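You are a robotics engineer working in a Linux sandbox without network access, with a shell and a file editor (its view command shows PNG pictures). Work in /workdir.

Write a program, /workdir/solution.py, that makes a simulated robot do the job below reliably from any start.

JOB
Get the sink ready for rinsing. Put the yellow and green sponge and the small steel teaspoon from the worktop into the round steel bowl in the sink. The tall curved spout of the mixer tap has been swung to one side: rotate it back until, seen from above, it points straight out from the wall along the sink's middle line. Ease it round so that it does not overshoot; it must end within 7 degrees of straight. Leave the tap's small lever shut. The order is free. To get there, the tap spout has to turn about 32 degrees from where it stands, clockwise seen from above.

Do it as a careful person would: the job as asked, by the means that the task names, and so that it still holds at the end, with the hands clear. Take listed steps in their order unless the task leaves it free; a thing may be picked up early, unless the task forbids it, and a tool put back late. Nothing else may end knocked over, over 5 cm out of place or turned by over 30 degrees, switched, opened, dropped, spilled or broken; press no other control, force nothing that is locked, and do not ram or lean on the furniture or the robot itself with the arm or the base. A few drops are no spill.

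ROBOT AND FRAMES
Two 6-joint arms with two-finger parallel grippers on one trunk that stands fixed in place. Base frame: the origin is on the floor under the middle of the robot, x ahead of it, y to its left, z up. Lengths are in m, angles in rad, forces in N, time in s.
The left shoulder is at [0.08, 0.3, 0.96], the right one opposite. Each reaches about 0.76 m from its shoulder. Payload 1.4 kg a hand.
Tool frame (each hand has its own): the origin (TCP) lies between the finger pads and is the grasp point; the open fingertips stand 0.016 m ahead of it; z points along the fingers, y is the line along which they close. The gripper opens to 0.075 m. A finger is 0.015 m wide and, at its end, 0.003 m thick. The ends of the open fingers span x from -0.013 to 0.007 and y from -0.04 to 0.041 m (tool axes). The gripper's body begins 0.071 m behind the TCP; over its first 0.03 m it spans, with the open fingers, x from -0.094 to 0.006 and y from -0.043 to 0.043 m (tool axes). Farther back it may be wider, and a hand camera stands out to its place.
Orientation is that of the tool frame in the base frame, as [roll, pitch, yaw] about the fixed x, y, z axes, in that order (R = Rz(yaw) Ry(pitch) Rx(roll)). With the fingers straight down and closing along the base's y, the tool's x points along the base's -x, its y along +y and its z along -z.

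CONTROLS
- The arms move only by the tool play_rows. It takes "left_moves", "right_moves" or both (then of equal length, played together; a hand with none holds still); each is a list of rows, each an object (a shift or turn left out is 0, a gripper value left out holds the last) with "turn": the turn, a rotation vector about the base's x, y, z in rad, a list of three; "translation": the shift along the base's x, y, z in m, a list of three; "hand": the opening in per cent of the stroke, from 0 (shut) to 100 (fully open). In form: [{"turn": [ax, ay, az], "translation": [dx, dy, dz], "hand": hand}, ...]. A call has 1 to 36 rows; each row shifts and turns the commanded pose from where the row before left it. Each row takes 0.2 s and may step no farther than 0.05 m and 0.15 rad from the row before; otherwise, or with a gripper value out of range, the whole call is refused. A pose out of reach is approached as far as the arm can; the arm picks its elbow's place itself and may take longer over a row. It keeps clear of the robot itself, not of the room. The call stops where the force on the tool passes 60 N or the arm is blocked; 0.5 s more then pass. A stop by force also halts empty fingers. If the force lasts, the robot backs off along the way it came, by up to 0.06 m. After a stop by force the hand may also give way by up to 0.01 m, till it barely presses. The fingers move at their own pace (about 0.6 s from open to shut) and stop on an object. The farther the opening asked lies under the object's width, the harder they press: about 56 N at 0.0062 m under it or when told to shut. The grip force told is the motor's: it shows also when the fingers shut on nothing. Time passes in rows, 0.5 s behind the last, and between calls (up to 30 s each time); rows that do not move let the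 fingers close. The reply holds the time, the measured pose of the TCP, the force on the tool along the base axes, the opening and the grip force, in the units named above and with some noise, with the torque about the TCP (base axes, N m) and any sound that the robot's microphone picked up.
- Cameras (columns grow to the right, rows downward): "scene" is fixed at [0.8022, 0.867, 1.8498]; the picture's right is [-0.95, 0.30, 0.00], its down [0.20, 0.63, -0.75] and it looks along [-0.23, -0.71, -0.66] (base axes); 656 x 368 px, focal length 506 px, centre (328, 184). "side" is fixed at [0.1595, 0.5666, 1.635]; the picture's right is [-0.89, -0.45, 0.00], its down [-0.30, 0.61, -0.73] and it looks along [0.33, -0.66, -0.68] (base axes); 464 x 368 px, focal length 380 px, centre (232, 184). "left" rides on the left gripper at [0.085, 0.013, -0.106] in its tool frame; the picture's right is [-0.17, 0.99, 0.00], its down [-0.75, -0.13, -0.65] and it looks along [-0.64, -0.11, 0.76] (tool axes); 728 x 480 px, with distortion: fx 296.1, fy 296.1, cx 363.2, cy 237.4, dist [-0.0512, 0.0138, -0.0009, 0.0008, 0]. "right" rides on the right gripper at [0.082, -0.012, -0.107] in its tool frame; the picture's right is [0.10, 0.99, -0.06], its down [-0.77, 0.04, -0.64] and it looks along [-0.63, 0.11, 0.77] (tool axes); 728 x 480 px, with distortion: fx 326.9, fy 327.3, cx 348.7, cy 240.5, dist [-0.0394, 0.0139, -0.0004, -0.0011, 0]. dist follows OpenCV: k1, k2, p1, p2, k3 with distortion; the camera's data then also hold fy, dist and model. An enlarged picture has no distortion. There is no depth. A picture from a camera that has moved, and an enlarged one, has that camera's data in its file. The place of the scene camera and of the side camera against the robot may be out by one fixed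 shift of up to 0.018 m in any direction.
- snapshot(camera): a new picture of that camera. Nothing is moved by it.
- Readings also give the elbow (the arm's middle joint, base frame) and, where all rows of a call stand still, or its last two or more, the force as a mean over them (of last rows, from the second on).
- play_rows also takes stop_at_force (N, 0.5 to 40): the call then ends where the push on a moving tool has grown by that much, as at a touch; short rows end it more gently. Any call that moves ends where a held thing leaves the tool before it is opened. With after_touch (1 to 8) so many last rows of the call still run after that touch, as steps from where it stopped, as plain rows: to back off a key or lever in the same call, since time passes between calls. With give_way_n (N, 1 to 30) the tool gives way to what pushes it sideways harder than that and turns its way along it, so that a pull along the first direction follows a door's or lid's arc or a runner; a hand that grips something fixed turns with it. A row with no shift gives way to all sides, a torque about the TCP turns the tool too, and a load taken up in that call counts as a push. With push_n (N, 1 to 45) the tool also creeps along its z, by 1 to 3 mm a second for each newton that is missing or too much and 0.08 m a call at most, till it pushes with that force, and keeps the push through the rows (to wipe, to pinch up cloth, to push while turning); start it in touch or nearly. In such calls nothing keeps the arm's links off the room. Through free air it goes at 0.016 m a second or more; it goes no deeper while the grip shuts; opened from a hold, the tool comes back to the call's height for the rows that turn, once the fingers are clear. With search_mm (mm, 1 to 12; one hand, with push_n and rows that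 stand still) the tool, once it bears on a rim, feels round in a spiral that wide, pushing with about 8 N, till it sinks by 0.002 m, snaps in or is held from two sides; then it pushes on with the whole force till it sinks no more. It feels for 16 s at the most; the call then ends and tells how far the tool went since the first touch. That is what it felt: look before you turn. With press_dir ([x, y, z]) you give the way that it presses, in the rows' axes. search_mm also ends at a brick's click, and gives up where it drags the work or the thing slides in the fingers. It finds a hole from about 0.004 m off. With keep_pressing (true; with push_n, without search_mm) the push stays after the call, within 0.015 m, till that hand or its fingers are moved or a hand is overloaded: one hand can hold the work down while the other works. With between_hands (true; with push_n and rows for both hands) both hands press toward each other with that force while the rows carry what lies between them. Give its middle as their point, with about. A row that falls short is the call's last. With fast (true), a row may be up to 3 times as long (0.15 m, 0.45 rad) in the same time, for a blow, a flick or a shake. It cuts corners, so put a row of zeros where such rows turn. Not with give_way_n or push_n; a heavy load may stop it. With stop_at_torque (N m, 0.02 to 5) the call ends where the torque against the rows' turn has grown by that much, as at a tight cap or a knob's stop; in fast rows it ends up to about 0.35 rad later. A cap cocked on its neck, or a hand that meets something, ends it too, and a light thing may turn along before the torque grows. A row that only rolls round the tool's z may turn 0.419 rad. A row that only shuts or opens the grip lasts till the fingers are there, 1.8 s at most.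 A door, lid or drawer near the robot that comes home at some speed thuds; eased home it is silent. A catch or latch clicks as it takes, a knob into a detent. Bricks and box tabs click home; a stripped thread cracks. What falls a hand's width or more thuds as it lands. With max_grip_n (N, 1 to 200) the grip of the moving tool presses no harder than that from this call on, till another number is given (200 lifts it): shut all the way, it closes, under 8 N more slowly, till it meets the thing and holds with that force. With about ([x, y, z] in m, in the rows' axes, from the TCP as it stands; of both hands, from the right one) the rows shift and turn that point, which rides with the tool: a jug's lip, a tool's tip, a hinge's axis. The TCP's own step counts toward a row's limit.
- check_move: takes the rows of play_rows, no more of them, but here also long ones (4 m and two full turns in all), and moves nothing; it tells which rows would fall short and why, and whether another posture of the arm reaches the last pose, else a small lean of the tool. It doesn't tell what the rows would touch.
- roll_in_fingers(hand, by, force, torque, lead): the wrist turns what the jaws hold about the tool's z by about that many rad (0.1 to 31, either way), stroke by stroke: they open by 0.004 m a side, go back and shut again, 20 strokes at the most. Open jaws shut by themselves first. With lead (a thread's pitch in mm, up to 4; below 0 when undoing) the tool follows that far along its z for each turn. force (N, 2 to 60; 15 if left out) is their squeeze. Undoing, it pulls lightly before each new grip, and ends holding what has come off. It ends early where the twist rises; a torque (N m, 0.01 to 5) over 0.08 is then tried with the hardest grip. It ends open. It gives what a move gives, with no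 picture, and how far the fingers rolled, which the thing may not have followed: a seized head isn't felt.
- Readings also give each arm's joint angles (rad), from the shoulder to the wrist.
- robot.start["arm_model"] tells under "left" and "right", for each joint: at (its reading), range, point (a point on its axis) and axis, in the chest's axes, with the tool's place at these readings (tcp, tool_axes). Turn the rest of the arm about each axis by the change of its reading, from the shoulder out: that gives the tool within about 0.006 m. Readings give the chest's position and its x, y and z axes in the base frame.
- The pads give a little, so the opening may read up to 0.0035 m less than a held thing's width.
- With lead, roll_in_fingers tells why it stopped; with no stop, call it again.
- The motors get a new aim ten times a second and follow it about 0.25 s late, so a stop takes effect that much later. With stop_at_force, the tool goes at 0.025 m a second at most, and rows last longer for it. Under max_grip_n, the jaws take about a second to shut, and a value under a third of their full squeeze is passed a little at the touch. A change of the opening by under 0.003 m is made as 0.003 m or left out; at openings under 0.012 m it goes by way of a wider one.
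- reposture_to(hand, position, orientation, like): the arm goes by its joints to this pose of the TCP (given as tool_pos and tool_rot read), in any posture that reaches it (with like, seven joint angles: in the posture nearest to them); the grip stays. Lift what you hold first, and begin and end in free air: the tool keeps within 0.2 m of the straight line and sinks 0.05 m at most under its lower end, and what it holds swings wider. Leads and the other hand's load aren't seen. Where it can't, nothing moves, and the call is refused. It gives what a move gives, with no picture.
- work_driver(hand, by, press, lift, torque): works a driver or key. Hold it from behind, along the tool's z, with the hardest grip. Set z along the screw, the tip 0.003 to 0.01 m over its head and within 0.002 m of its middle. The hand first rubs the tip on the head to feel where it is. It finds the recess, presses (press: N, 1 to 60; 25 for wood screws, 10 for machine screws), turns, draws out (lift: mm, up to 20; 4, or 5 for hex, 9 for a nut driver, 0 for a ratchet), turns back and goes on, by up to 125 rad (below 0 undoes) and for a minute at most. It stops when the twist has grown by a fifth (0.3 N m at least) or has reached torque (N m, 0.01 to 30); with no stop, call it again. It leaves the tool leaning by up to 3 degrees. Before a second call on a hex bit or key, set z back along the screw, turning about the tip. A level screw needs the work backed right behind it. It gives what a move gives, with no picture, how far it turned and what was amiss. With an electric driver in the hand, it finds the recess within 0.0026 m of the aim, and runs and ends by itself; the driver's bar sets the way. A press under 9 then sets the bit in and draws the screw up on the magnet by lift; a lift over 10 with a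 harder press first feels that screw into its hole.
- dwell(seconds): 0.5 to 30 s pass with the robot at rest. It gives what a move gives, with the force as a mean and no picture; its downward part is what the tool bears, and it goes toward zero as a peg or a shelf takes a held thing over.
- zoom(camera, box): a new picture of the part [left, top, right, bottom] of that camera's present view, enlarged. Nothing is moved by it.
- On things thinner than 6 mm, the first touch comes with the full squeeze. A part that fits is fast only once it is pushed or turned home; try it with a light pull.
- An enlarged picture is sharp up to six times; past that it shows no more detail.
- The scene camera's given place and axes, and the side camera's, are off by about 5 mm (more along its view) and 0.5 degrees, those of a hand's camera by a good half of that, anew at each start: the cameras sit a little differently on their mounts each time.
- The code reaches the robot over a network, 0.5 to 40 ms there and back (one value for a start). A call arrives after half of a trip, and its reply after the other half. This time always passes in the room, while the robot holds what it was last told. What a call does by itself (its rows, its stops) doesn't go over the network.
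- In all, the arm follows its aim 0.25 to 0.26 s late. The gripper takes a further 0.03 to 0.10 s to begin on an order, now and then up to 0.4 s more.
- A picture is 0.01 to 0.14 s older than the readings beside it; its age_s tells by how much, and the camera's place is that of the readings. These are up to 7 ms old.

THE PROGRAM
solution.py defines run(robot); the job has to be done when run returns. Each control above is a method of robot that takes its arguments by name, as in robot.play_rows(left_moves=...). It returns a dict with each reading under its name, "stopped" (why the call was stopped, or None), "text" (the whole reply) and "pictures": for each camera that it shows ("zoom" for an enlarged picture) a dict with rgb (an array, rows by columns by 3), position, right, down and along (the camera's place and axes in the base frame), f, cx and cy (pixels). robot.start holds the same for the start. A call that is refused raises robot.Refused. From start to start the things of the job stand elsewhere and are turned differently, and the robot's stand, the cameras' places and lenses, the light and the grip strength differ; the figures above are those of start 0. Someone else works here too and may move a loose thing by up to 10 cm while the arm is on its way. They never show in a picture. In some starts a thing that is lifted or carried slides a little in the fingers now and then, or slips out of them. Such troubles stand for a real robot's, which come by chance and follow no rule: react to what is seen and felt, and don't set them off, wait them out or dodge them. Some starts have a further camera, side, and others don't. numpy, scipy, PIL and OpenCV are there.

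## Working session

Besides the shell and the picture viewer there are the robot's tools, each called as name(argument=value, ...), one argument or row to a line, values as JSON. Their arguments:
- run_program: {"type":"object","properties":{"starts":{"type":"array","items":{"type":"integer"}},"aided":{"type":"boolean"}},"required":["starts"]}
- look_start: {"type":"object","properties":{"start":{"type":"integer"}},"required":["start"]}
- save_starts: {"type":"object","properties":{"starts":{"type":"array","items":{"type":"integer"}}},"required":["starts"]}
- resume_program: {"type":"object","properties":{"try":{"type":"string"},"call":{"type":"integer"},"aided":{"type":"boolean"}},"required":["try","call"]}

Start 0 reads:
clock: 0.0
left_tool_pos: [0.4973, 0.2981, 0.8591]
left_tool_rot: [3.141, 0.0, 3.133]
left_force: [0.8, 0.4, 0.7]
left_ft_torque: [0.0, 0.02, 0.01]
left_width: 0.075
left_grasp_force: 0.1
left_joint angles: [0.005, 0.918, 0.0, 0.976, 1.248, 1.571, -0.005]
left_elbow: [0.29, 0.299, 1.1199]
right_tool_pos: [0.2367, -0.4633, 0.8742]
right_tool_rot: [-3.131, -0.002, 3.138]
right_force: [0.9, 0.4, 0.5]
right_ft_torque: [0.0, 0.01, -0.01]
right_width: 0.075
right_grasp_force: 0.1
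right_joint angles: [-0.632, 0.098, 0.0, 2.157, 0.883, 1.581, -0.627]
right_elbow: [0.097, -0.3271, 1.2231]
chest position: [-0.0002, -0.0001, 0.96]
chest axes: [[1.0, 0.0, 0.0], [0.0, 1.0, 0.0], [0.0, 0.0, 1.0]]
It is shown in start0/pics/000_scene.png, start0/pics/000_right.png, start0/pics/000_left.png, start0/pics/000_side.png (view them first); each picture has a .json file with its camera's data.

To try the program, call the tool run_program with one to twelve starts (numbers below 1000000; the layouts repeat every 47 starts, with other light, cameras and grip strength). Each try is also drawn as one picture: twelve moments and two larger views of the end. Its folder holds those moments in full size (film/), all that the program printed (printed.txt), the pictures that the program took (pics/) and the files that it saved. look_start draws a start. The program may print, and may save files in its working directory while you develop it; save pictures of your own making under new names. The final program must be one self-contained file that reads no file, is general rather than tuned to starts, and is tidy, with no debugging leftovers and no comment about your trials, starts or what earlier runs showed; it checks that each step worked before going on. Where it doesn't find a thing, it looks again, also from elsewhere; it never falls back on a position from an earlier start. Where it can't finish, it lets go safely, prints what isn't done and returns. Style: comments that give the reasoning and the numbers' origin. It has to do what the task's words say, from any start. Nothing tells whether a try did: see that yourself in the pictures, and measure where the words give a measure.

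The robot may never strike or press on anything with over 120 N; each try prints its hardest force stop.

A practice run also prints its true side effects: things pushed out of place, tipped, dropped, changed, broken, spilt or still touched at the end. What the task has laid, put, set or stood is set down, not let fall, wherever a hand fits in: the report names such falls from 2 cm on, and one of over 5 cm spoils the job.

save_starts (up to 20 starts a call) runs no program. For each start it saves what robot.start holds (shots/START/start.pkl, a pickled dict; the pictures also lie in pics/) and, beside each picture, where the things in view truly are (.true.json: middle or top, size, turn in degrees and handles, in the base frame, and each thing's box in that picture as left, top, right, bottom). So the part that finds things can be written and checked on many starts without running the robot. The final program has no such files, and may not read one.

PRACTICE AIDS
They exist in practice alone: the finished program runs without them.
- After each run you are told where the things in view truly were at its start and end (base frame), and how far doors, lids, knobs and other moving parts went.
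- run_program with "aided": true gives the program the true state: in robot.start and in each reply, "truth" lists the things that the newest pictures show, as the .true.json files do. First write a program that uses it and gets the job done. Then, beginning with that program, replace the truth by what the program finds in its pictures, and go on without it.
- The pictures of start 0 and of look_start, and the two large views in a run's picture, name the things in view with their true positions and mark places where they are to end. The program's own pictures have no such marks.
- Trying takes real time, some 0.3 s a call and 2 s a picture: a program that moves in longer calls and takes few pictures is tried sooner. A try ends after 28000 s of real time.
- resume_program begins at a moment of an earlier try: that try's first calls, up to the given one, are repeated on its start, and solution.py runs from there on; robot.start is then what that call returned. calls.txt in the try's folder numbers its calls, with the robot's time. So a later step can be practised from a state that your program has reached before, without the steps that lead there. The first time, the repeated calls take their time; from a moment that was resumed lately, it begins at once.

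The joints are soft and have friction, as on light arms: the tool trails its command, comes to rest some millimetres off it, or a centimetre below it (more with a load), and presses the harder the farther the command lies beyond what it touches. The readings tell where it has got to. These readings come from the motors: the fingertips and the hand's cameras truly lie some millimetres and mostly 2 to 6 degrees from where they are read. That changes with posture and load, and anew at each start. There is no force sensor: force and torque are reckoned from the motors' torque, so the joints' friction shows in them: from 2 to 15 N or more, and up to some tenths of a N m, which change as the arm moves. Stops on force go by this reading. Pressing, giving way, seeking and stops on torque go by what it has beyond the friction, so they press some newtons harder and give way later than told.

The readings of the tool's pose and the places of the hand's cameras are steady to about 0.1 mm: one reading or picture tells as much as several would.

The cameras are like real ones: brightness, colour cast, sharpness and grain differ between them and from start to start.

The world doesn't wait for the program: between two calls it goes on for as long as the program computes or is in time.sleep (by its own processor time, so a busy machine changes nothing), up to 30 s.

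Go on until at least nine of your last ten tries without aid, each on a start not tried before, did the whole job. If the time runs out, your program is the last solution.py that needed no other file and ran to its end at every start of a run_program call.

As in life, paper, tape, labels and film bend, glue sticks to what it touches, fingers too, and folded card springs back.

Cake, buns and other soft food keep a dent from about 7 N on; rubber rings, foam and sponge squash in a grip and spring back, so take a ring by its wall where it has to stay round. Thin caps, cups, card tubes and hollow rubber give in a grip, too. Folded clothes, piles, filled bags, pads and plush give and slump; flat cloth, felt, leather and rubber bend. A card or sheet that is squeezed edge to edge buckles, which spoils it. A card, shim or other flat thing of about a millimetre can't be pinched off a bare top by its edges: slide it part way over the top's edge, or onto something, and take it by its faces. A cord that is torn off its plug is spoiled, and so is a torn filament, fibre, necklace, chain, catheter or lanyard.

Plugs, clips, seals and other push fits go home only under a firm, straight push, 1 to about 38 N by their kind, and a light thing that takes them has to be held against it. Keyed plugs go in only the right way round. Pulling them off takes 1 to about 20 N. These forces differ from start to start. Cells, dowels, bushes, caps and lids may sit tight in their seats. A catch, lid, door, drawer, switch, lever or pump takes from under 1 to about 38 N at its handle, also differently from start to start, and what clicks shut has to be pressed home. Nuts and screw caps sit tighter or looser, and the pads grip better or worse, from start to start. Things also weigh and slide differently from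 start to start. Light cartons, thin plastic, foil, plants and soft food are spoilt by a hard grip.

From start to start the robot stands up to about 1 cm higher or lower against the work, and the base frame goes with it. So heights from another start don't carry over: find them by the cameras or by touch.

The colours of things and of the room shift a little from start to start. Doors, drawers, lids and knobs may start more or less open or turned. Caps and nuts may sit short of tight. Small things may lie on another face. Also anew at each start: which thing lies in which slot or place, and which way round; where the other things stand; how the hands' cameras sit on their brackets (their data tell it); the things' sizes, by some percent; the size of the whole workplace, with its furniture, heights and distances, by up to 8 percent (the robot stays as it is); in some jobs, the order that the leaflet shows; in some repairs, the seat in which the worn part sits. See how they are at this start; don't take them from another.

```bash
cd /workdir; ls -laR . | head -50; cat start0/pics/*.json; nproc; python3 -V
```

```text
.:
total 16
drwxr-xr-x  4 agent agent 4096 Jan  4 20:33 .
drwxr-xr-x 22 root  root  4096 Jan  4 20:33 ..
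drwxr-xr-x  2 agent agent 4096 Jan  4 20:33 pics
drwxr-xr-x  3 agent agent 4096 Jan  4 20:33 start0

./pics:
total 8
drwxr-xr-x 2 agent agent 4096 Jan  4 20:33 .
drwxr-xr-x 4 agent agent 4096 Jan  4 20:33 ..

./start0:
total 12
drwxr-xr-x 3 agent agent 4096 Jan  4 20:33 .
drwxr-xr-x 4 agent agent 4096 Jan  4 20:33 ..
drwxr-xr-x 2 agent agent 4096 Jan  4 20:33 pics

./start0/pics:
total 1544
drwxr-xr-x 2 agent agent   4096 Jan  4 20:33 .
drwxr-xr-x 3 agent agent   4096 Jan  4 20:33 ..
-rw-r--r-- 1 agent agent    276 Jan  1  1970 000_left.json
-rw-r--r-- 1 agent agent 396289 Jan  1  1970 000_left.png
-rw-r--r-- 1 agent agent    279 Jan  1  1970 000_right.json
-rw-r--r-- 1 agent agent 481706 Jan  1  1970 000_right.png
-rw-r--r-- 1 agent agent    197 Jan  1  1970 000_scene.json
-rw-r--r-- 1 agent agent 394540 Jan  1  1970 000_scene.png
-rw-r--r-- 1 agent agent    196 Jan  1  1970 000_side.json
-rw-r--r-- 1 agent agent 275135 Jan  1  1970 000_side.png
{"position": [0.4124, 0.3118, 0.9643], "right": [0.1771, 0.9842, 0.0005], "down": [0.7512, -0.1355, 0.646], "along": [0.6359, -0.114, -0.7633], "f": 296.1, "cx": 363.2, "cy": 237.4, "fy": 296.1, "dist": [-0.0512, 0.0138, -0.0009, 0.0008, 0], "model": "radial", "age_s": 0.041}{"position": [0.1532, -0.4739, 0.9815], "right": [-0.0971, 0.9939, 0.0519], "down": [0.7678, 0.0416, 0.6393], "along": [0.6332, 0.1018, -0.7673], "f": 326.9, "cx": 348.7, "cy": 240.5, "fy": 327.3, "dist": [-0.0394, 0.0139, -0.0004, -0.0011, 0], "model": "radial", "age_s": 0.051}{"position": [0.8022, 0.867, 1.8498], "right": [-0.9525, 0.3046, 0.0], "down": [0.2023, 0.6325, -0.7477], "along": [-0.2277, -0.7121, -0.6641], "f": 505.5, "cx": 328.0, "cy": 184.0, "age_s": 0.047}{"position": [0.1595, 0.5666, 1.635], "right": [-0.8946, -0.4469, 0.0], "down": [-0.304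, 0.6086, -0.733], "along": [0.3275, -0.6557, -0.6803], "f": 380.1, "cx": 232.0, "cy": 184.0, "age_s": 0.053}2
Python 3.13.15
```

View /workdir/start0/pics/000_scene.png

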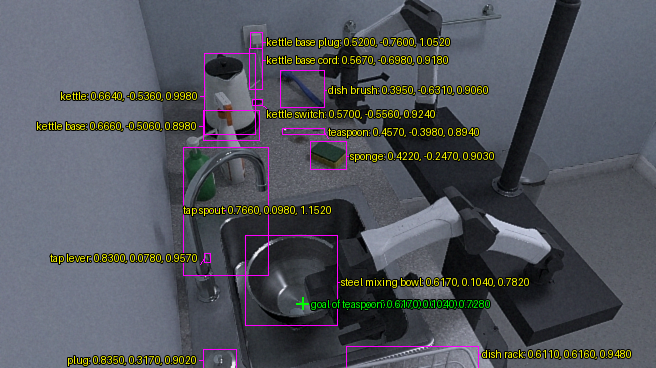

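View /workdir/start0/pics/000_right.png

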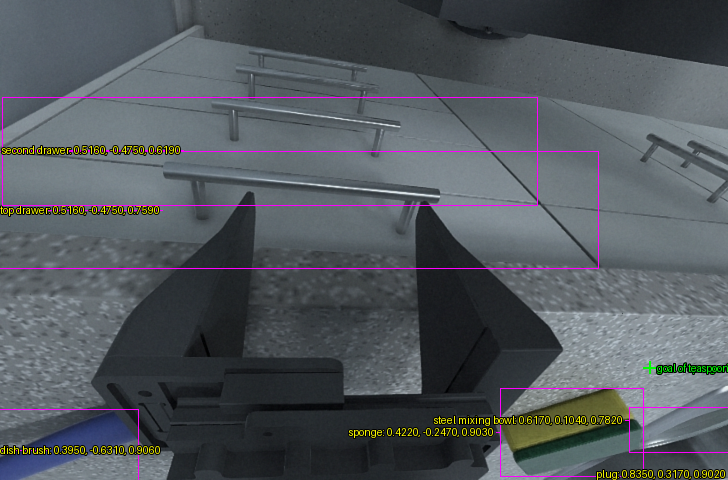

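View /workdir/start0/pics/000_left.png

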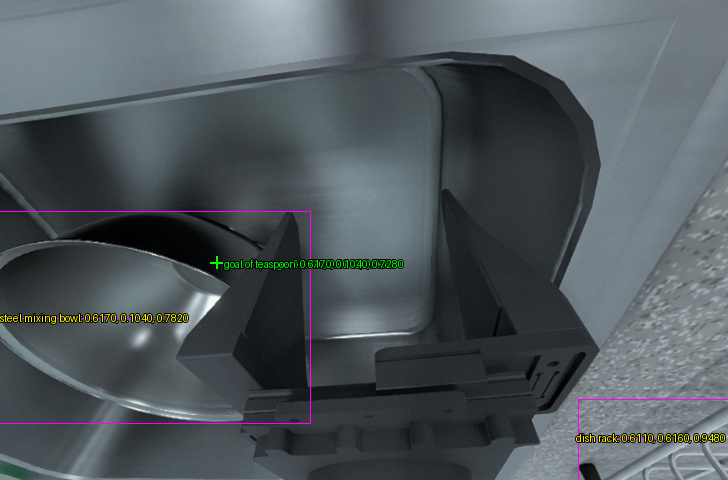

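View /workdir/start0/pics/000_side.png

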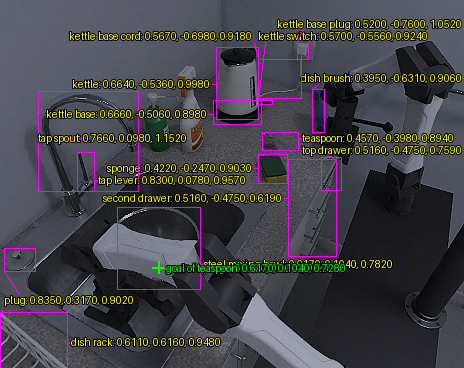

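save_starts(
  starts=[0,1,2,3,4,5,6,7,8,9,10,11,12,13,14,15,16,17,18,19],
)

```text
shots/0: start.pkl, pics/000_scene.true.json, pics/000_right.true.json, pics/000_left.true.json, pics/000_side.true.json
shots/1: start.pkl, pics/000_scene.true.json, pics/000_right.true.json, pics/000_left.true.json, pics/000_side.true.json
shots/2: start.pkl, pics/000_scene.true.json, pics/000_right.true.json, pics/000_left.true.json, pics/000_side.true.json
shots/3: start.pkl, pics/000_scene.true.json, pics/000_right.true.json, pics/000_left.true.json, pics/000_side.true.json
shots/4: start.pkl, pics/000_scene.true.json, pics/000_right.true.json, pics/000_left.true.json, pics/000_side.true.json
shots/5: start.pkl, pics/000_scene.true.json, pics/000_right.true.json, pics/000_left.true.json, pics/000_side.true.json
shots/6: start.pkl, pics/000_scene.true.json, pics/000_right.true.json, pics/000_left.true.json, pics/000_side.true.json
shots/7: start.pkl, pics/000_scene.true.json, pics/000_right.true.json, pics/000_left.true.json, pics/000_side.true.json
shots/8: start.pkl, pics/000_scene.true.json, pics/000_right.true.json, pics/000_left.true.json, pics/000_side.true.json
shots/9: start.pkl, pics/000_scene.true.json, pics/000_right.true.json, pics/000_left.true.json, pics/000_side.true.json
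shots/10: start.pkl, pics/000_scene.true.json, pics/000_right.true.json, pics/000_left.true.json, pics/000_side.true.json
shots/11: start.pkl, pics/000_scene.true.json, pics/000_right.true.json, pics/000_left.true.json, pics/000_side.true.json
shots/12: start.pkl, pics/000_scene.true.json, pics/000_right.true.json, pics/000_left.true.json, pics/000_side.true.json
shots/13: start.pkl, pics/000_scene.true.json, pics/000_right.true.json, pics/000_left.true.json, pics/000_side.true.json
shots/14: start.pkl, pics/000_scene.true.json, pics/000_right.true.json, pics/000_left.true.json, pics/000_side.true.json
shots/15: start.pkl, pics/000_scene.true.json, pics/000_right.true.json, pics/000_left.true.json, pics/000_side.true.json
shots/16: start.pkl, pics/000_scene.true.json, pics/000_right.true.json, pics/000_left.true.json, pics/000_side.true.json
shots/17: start.pkl, pics/000_scene.true.json, pics/000_right.true.json, pics/000_left.true.json, pics/000_side.true.json
shots/18: start.pkl, pics/000_scene.true.json, pics/000_right.true.json, pics/000_left.true.json, pics/000_side.true.json
shots/19: start.pkl, pics/000_scene.true.json, pics/000_right.true.json, pics/000_left.true.json, pics/000_side.true.json
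```

```bash
cd /workdir; ls -R shots/0; cat shots/0/pics/000_scene.true.json; echo; cat shots/0/pics/000_left.true.json; echo; python3 -c "
import pickle
d=pickle.load(open('shots/0/start.pkl','rb'))
for k,v in d.items():
    if k=='pictures':
        for c,p in v.items(): print(c,{a:(b if a!='rgb' else b.shape) for a,b in p.items()})
    else: print(k,v)
"
```

```text
shots/0:
pics
start.pkl

shots/0/pics:
000_left.json
000_left.png
000_left.true.json
000_right.json
000_right.png
000_right.true.json
000_scene.json
000_scene.png
000_scene.true.json
000_side.json
000_side.png
000_side.true.json
{"time_s": 0.0, "things": [{"name": "sponge", "centre": [0.422, -0.247, 0.903], "corners": [[0.472, -0.263, 0.89], [0.419, -0.194, 0.903], [0.373, -0.23, 0.89], [0.427, -0.299, 0.89]], "top_z": 0.918, "box": [310, 141, 346, 169]}, {"name": "steel mixing bowl", "centre": [0.617, 0.104, 0.782], "size": [0.253, 0.249, 0.122], "yaw": -43.0, "tilt": 0, "foot_top_z": [0.721, 0.843], "box": [245, 235, 337, 325]}, {"name": "teaspoon", "centre": [0.457, -0.398, 0.894], "size": [0.136, 0.028, 0.014], "yaw": -9.0, "tilt": 0, "foot_top_z": [0.887, 0.901], "handles": [[0.438, -0.395, 0.893]], "box": [282, 128, 324, 134]}, {"name": "tap spout", "centre": [0.766, 0.098, 1.152], "handles": [[0.672, 0.043, 1.116]], "moves": "turns", "axis": [0.0, 0.0, 1.0], "pivot": [0.832, 0.136, 0.977], "now": 32.0, "shut_open": [0.0, 60.0], "box": [183, 147, 268, 275]}, {"name": "dish brush", "centre": [0.395, -0.631, 0.906], "size": [0.243, 0.049, 0.038], "yaw": -71.0, "tilt": 0, "foot_top_z": [0.887, 0.925], "handles": [[0.374, -0.571, 0.899]], "box": [280, 70, 324, 107]}, {"name": "top drawer", "centre": [0.516, -0.475, 0.759], "handles": [[0.277, -0.467, 0.775]], "moves": "slides", "axis": [-1.0, 0.03, 0.0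], "now": 0.0, "shut_open": [0.0, 0.463]}, {"name": "plug", "centre": [0.835, 0.317, 0.902], "size": [0.066, 0.066, 0.026], "yaw": -97.0, "tilt": 0, "foot_top_z": [0.889, 0.915], "handles": [[0.835, 0.317, 0.911]], "box": [203, 349, 236, 368]}, {"name": "kettle switch", "centre": [0.57, -0.556, 0.924], "handles": [[0.565, -0.559, 0.928]], "moves": "turns", "axis": [0.47, -0.88, 0.0], "pivot": [0.603, -0.539, 0.924], "now": 0.0, "shut_open": [0.0, 14.0], "box": [252, 99, 262, 105]}, {"name": "dish rack", "centre": [0.611, 0.616, 0.948], "size": [0.409, 0.312, 0.122], "yaw": -6.0, "tilt": 0, "foot_top_z": [0.887, 1.009], "box": [346, 346, 478, 368]}, {"name": "second drawer", "centre": [0.516, -0.475, 0.619], "handles": [[0.277, -0.467, 0.636]], "moves": "slides", "axis": [-1.0, 0.03, 0.0], "now": 0.0, "shut_open": [0.0, 0.463]}, {"name": "kettle base cord", "centre": [0.567, -0.698, 0.918], "corners": [[0.663, -0.588, 0.894], [0.663, -0.588, 0.894], [0.513, -0.748, 0.932], [0.52, -0.749, 0.995]], "top_z": 1.023, "box": [249, 48, 262, 89]}, {"name": "tap lever", "centre": [0.83, 0.078, 0.957], "handles": [[0.83, 0.073, 1.021]], "moves": "turns", "axis": [-0.03, -1.0, 0.0], "pivot": [0.83, 0.091, 0.938], "now": 0.0, "shut_open": [0.0, 40.0], "box": [204, 253, 210, 262]}, {"name": "kettle base", "centre": [0.666, -0.506, 0.898], "size": [0.175, 0.175, 0.022], "yaw": -92.0, "tilt": 0, "foot_top_z": [0.887, 0.909], "box": [203, 110, 259, 140]}, {"name": "kettle", "centre": [0.664, -0.536, 0.998], "size": [0.213, 0.152, 0.191], "yaw": -92.0, "tilt": 0, "foot_top_z": [0.902, 1.093], "handles": [[0.661, -0.627, 1.012]], "box": [204, 53, 255, 134]}, {"name": "kettle base plug", "centre": [0.52, -0.76, 1.052], "size": [0.035, 0.039, 0.042], "yaw": 178.0, "tilt": 90, "foot_top_z": [1.033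, 1.072], "box": [250, 32, 262, 48]}]}
{"time_s": 0.0, "things": [{"name": "sponge", "centre": [0.422, -0.247, 0.903], "corners": [[0.472, -0.263, 0.89], [0.419, -0.194, 0.903], [0.373, -0.23, 0.89], [0.427, -0.299, 0.89]], "top_z": 0.918}, {"name": "steel mixing bowl", "centre": [0.617, 0.104, 0.782], "size": [0.253, 0.249, 0.122], "yaw": -43.0, "tilt": 0, "foot_top_z": [0.721, 0.843], "box": [-8, 211, 310, 423]}, {"name": "teaspoon", "centre": [0.457, -0.398, 0.894], "size": [0.136, 0.028, 0.014], "yaw": -9.0, "tilt": 0, "foot_top_z": [0.887, 0.901], "handles": [[0.438, -0.395, 0.893]]}, {"name": "tap spout", "centre": [0.766, 0.098, 1.152], "handles": [[0.672, 0.043, 1.116]], "moves": "turns", "axis": [0.0, 0.0, 1.0], "pivot": [0.832, 0.136, 0.977], "now": 32.0, "shut_open": [0.0, 60.0]}, {"name": "dish brush", "centre": [0.395, -0.631, 0.906], "size": [0.243, 0.049, 0.038], "yaw": -71.0, "tilt": 0, "foot_top_z": [0.887, 0.925], "handles": [[0.374, -0.571, 0.899]]}, {"name": "top drawer", "centre": [0.516, -0.475, 0.759], "handles": [[0.277, -0.467, 0.775]], "moves": "slides", "axis": [-1.0, 0.03, 0.0], "now": 0.0, "shut_open": [0.0, 0.463]}, {"name": "plug", "centre": [0.835, 0.317, 0.902], "size": [0.066, 0.066, 0.026], "yaw": -97.0, "tilt": 0, "foot_top_z": [0.889, 0.915], "handles": [[0.835, 0.317, 0.911]]}, {"name": "kettle switch", "centre": [0.57, -0.556, 0.924], "handles": [[0.565, -0.559, 0.928]], "moves": "turns", "axis": [0.47, -0.88, 0.0], "pivot": [0.603, -0.539, 0.924], "now": 0.0, "shut_open": [0.0, 14.0]}, {"name": "dish rack", "centre": [0.611, 0.616, 0.948], "size": [0.409, 0.312, 0.122], "yaw": -6.0, "tilt": 0, "foot_top_z": [0.887, 1.009], "box": [578, 399, 738, 483]}, {"name": "second drawer", "centre": [0.516, -0.475, 0.619], "handles": [[0.277,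 -0.467, 0.636]], "moves": "slides", "axis": [-1.0, 0.03, 0.0], "now": 0.0, "shut_open": [0.0, 0.463]}, {"name": "kettle base cord", "centre": [0.567, -0.698, 0.918], "corners": [[0.663, -0.588, 0.894], [0.663, -0.588, 0.894], [0.513, -0.748, 0.932], [0.52, -0.749, 0.995]], "top_z": 1.023}, {"name": "tap lever", "centre": [0.83, 0.078, 0.957], "handles": [[0.83, 0.073, 1.021]], "moves": "turns", "axis": [-0.03, -1.0, 0.0], "pivot": [0.83, 0.091, 0.938], "now": 0.0, "shut_open": [0.0, 40.0]}, {"name": "kettle base", "centre": [0.666, -0.506, 0.898], "size": [0.175, 0.175, 0.022], "yaw": -92.0, "tilt": 0, "foot_top_z": [0.887, 0.909]}, {"name": "kettle", "centre": [0.664, -0.536, 0.998], "size": [0.213, 0.152, 0.191], "yaw": -92.0, "tilt": 0, "foot_top_z": [0.902, 1.093], "handles": [[0.661, -0.627, 1.012]]}, {"name": "kettle base plug", "centre": [0.52, -0.76, 1.052], "size": [0.035, 0.039, 0.042], "yaw": 178.0, "tilt": 90, "foot_top_z": [1.033, 1.072]}]}
stopped None
text clock: 0.0
left_tool_pos: [0.4973, 0.2981, 0.8591]
left_tool_rot: [3.141, 0.0, 3.133]
left_force: [0.8, 0.4, 0.7]
left_ft_torque: [0.0, 0.02, 0.01]
left_width: 0.075
left_grasp_force: 0.1
left_joint angles: [0.005, 0.918, 0.0, 0.976, 1.248, 1.571, -0.005]
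left_elbow: [0.29, 0.299, 1.1199]
right_tool_pos: [0.2367, -0.4633, 0.8742]
right_tool_rot: [-3.131, -0.002, 3.138]
right_force: [0.9, 0.4, 0.5]
right_ft_torque: [0.0, 0.01, -0.01]
right_width: 0.075
right_grasp_force: 0.1
right_joint angles: [-0.632, 0.098, 0.0, 2.157, 0.883, 1.581, -0.627]
right_elbow: [0.097, -0.3271, 1.2231]
chest position: [-0.0002, -0.0001, 0.96]
chest axes: [[1.0, 0.0, 0.0], [0.0, 1.0, 0.0], [0.0, 0.0, 1.0]]
clock 0.0
left_tool_pos [0.4973, 0.2981, 0.8591]
left_tool_rot [3.141, 0.0, 3.133]
left_force [0.8, 0.4, 0.7]
left_ft_torque [0.0, 0.02, 0.01]
left_width 0.075
left_grasp_force 0.1
left_joint angles [0.005, 0.918, 0.0, 0.976, 1.248, 1.571, -0.005]
left_elbow [0.29, 0.299, 1.1199]
right_tool_pos [0.2367, -0.4633, 0.8742]
right_tool_rot [-3.131, -0.002, 3.138]
right_force [0.9, 0.4, 0.5]
right_ft_torque [0.0, 0.01, -0.01]
right_width 0.075
right_grasp_force 0.1
right_joint angles [-0.632, 0.098, 0.0, 2.157, 0.883, 1.581, -0.627]
right_elbow [0.097, -0.3271, 1.2231]
chest position [-0.0002, -0.0001, 0.96]
chest axes [[1.0, 0.0, 0.0], [0.0, 1.0, 0.0], [0.0, 0.0, 1.0]]
scene {'position': array([0.8022, 0.867 , 1.8498]), 'right': array([-0.9525,  0.3046,  0.    ]), 'down': array([ 0.2023,  0.6325, -0.7477]), 'along': array([-0.2277, -0.7121, -0.6641]), 'f': 505.5, 'cx': 328.0, 'cy': 184.0, 'age_s': 0.047, 'rgb': (368, 656, 3)}
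right {'position': array([ 0.1532, -0.4739,  0.9815]), 'right': array([-0.0971,  0.9939,  0.0519]), 'down': array([0.7678, 0.0416, 0.6393]), 'along': array([ 0.6332,  0.1018, -0.7673]), 'f': 326.9, 'cx': 348.7, 'cy': 240.5, 'fy': 327.3, 'dist': array([-0.0394,  0.0139, -0.0004, -0.0011,  0.    ]), 'model': 'radial', 'age_s': 0.051, 'rgb': (480, 728, 3)}
left {'position': array([0.4124, 0.3118, 0.9643]), 'right': array([1.771e-01, 9.842e-01, 5.000e-04]), 'down': array([ 0.7512, -0.1355,  0.646 ]), 'along': array([ 0.6359, -0.114 , -0.7633]), 'f': 296.1, 'cx': 363.2, 'cy': 237.4, 'fy': 296.1, 'dist': array([-0.0512,  0.0138, -0.0009,  0.0008,  0.    ]), 'model': 'radial', 'age_s': 0.041, 'rgb': (480, 728, 3)}
side {'position': array([0.1595, 0.5666, 1.635 ]), 'right': array([-0.8946, -0.4469,  0.    ]), 'down': array([-0.304 ,  0.6086, -0.733 ]), 'along': array([ 0.3275, -0.6557, -0.6803]), 'f': 380.1, 'cx': 232.0, 'cy': 184.0, 'age_s': 0.053, 'rgb': (368, 464, 3)}
arm_model {'left': {'at': [0.00489, 0.91857, 0.0, 0.97564, 1.24739, 1.57097, -0.00471], 'range': [[-2.58309, 3.01942], [-1.53589, 2.05949], [0.0, 0.0], [0.03491, 3.05433], [-1.53589, 1.53589], [0.03491, 3.10669], [-2.05949, 2.05949]], 'point': [[0.06, 0.3, -0.0409], [0.08, 0.2999, 0.0], [0.08, 0.2999, 0.0], [0.2898, 0.2989, 0.1603], [0.5412, 0.2976, 0.1393], [0.5807, 0.2975, 0.0653], [0.5412, 0.2977, 0.03]], 'axis': [[0.0, 0.0, -1.0], [0.0049, 1.0, 0.0], [0.0, 0.0, 0.0], [0.0049, 1.0, 0.0], [0.0049, 1.0, 0.0], [1.0, -0.0049, 0.0], [0.0, -0.0002, 1.0]], 'slides': [False, False, False, False, False, False, False], 'tcp': [0.4972, 0.2981, -0.101], 'tool_axes': [[-1.0, 0.0096, 0.0], [0.0096, 1.0, 0.0002], [0.0, 0.0002, -1.0]]}, 'right': {'at': [-0.63111, 0.09774, 0.0, 2.1567, 0.88296, 1.58092, -0.62692], 'range': [[-2.58309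, 3.01942], [-1.53589, 2.05949], [0.0, 0.0], [0.03491, 3.05433], [-1.53589, 1.53589], [0.03491, 3.10669], [-2.05949, 2.05949]], 'point': [[0.06, -0.3, -0.0409], [0.0762, -0.3118, 0.0], [0.0762, -0.3118, 0.0], [0.0969, -0.327, 0.2627], [0.2809, -0.4614, 0.1545], [0.3131, -0.4849, 0.0807], [0.2811, -0.462, 0.0452]], 'axis': [[0.0, 0.0, 1.0], [0.59, 0.8074, 0.0], [0.0, 0.0, 0.0], [0.59, 0.8074, 0.0], [0.59, 0.8074, 0.0], [-0.8074, 0.59, -0.0043], [-0.0025, -0.0107, -0.9999]], 'slides': [False, False, False, False, False, False, False], 'tcp': [0.2367, -0.4632, -0.0857], 'tool_axes': [[-1.0, 0.0041, 0.0025], [0.0041, 0.9999, -0.0107], [-0.0025, -0.0107, -0.9999]]}}
```

save_starts(
  starts=[20,21,22,23,24,25,26,27,28,29],
)

```text
shots/20: start.pkl, pics/000_scene.true.json, pics/000_right.true.json, pics/000_left.true.json, pics/000_side.true.json
shots/21: start.pkl, pics/000_scene.true.json, pics/000_right.true.json, pics/000_left.true.json, pics/000_side.true.json
shots/22: start.pkl, pics/000_scene.true.json, pics/000_right.true.json, pics/000_left.true.json, pics/000_side.true.json
shots/23: start.pkl, pics/000_scene.true.json, pics/000_right.true.json, pics/000_left.true.json, pics/000_side.true.json
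shots/24: start.pkl, pics/000_scene.true.json, pics/000_right.true.json, pics/000_left.true.json, pics/000_side.true.json
shots/25: start.pkl, pics/000_scene.true.json, pics/000_right.true.json, pics/000_left.true.json, pics/000_side.true.json
shots/26: start.pkl, pics/000_scene.true.json, pics/000_right.true.json, pics/000_left.true.json, pics/000_side.true.json
shots/27: start.pkl, pics/000_scene.true.json, pics/000_right.true.json, pics/000_left.true.json, pics/000_side.true.json
shots/28: start.pkl, pics/000_scene.true.json, pics/000_right.true.json, pics/000_left.true.json, pics/000_side.true.json
shots/29: start.pkl, pics/000_scene.true.json, pics/000_right.true.json, pics/000_left.true.json, pics/000_side.true.json
```

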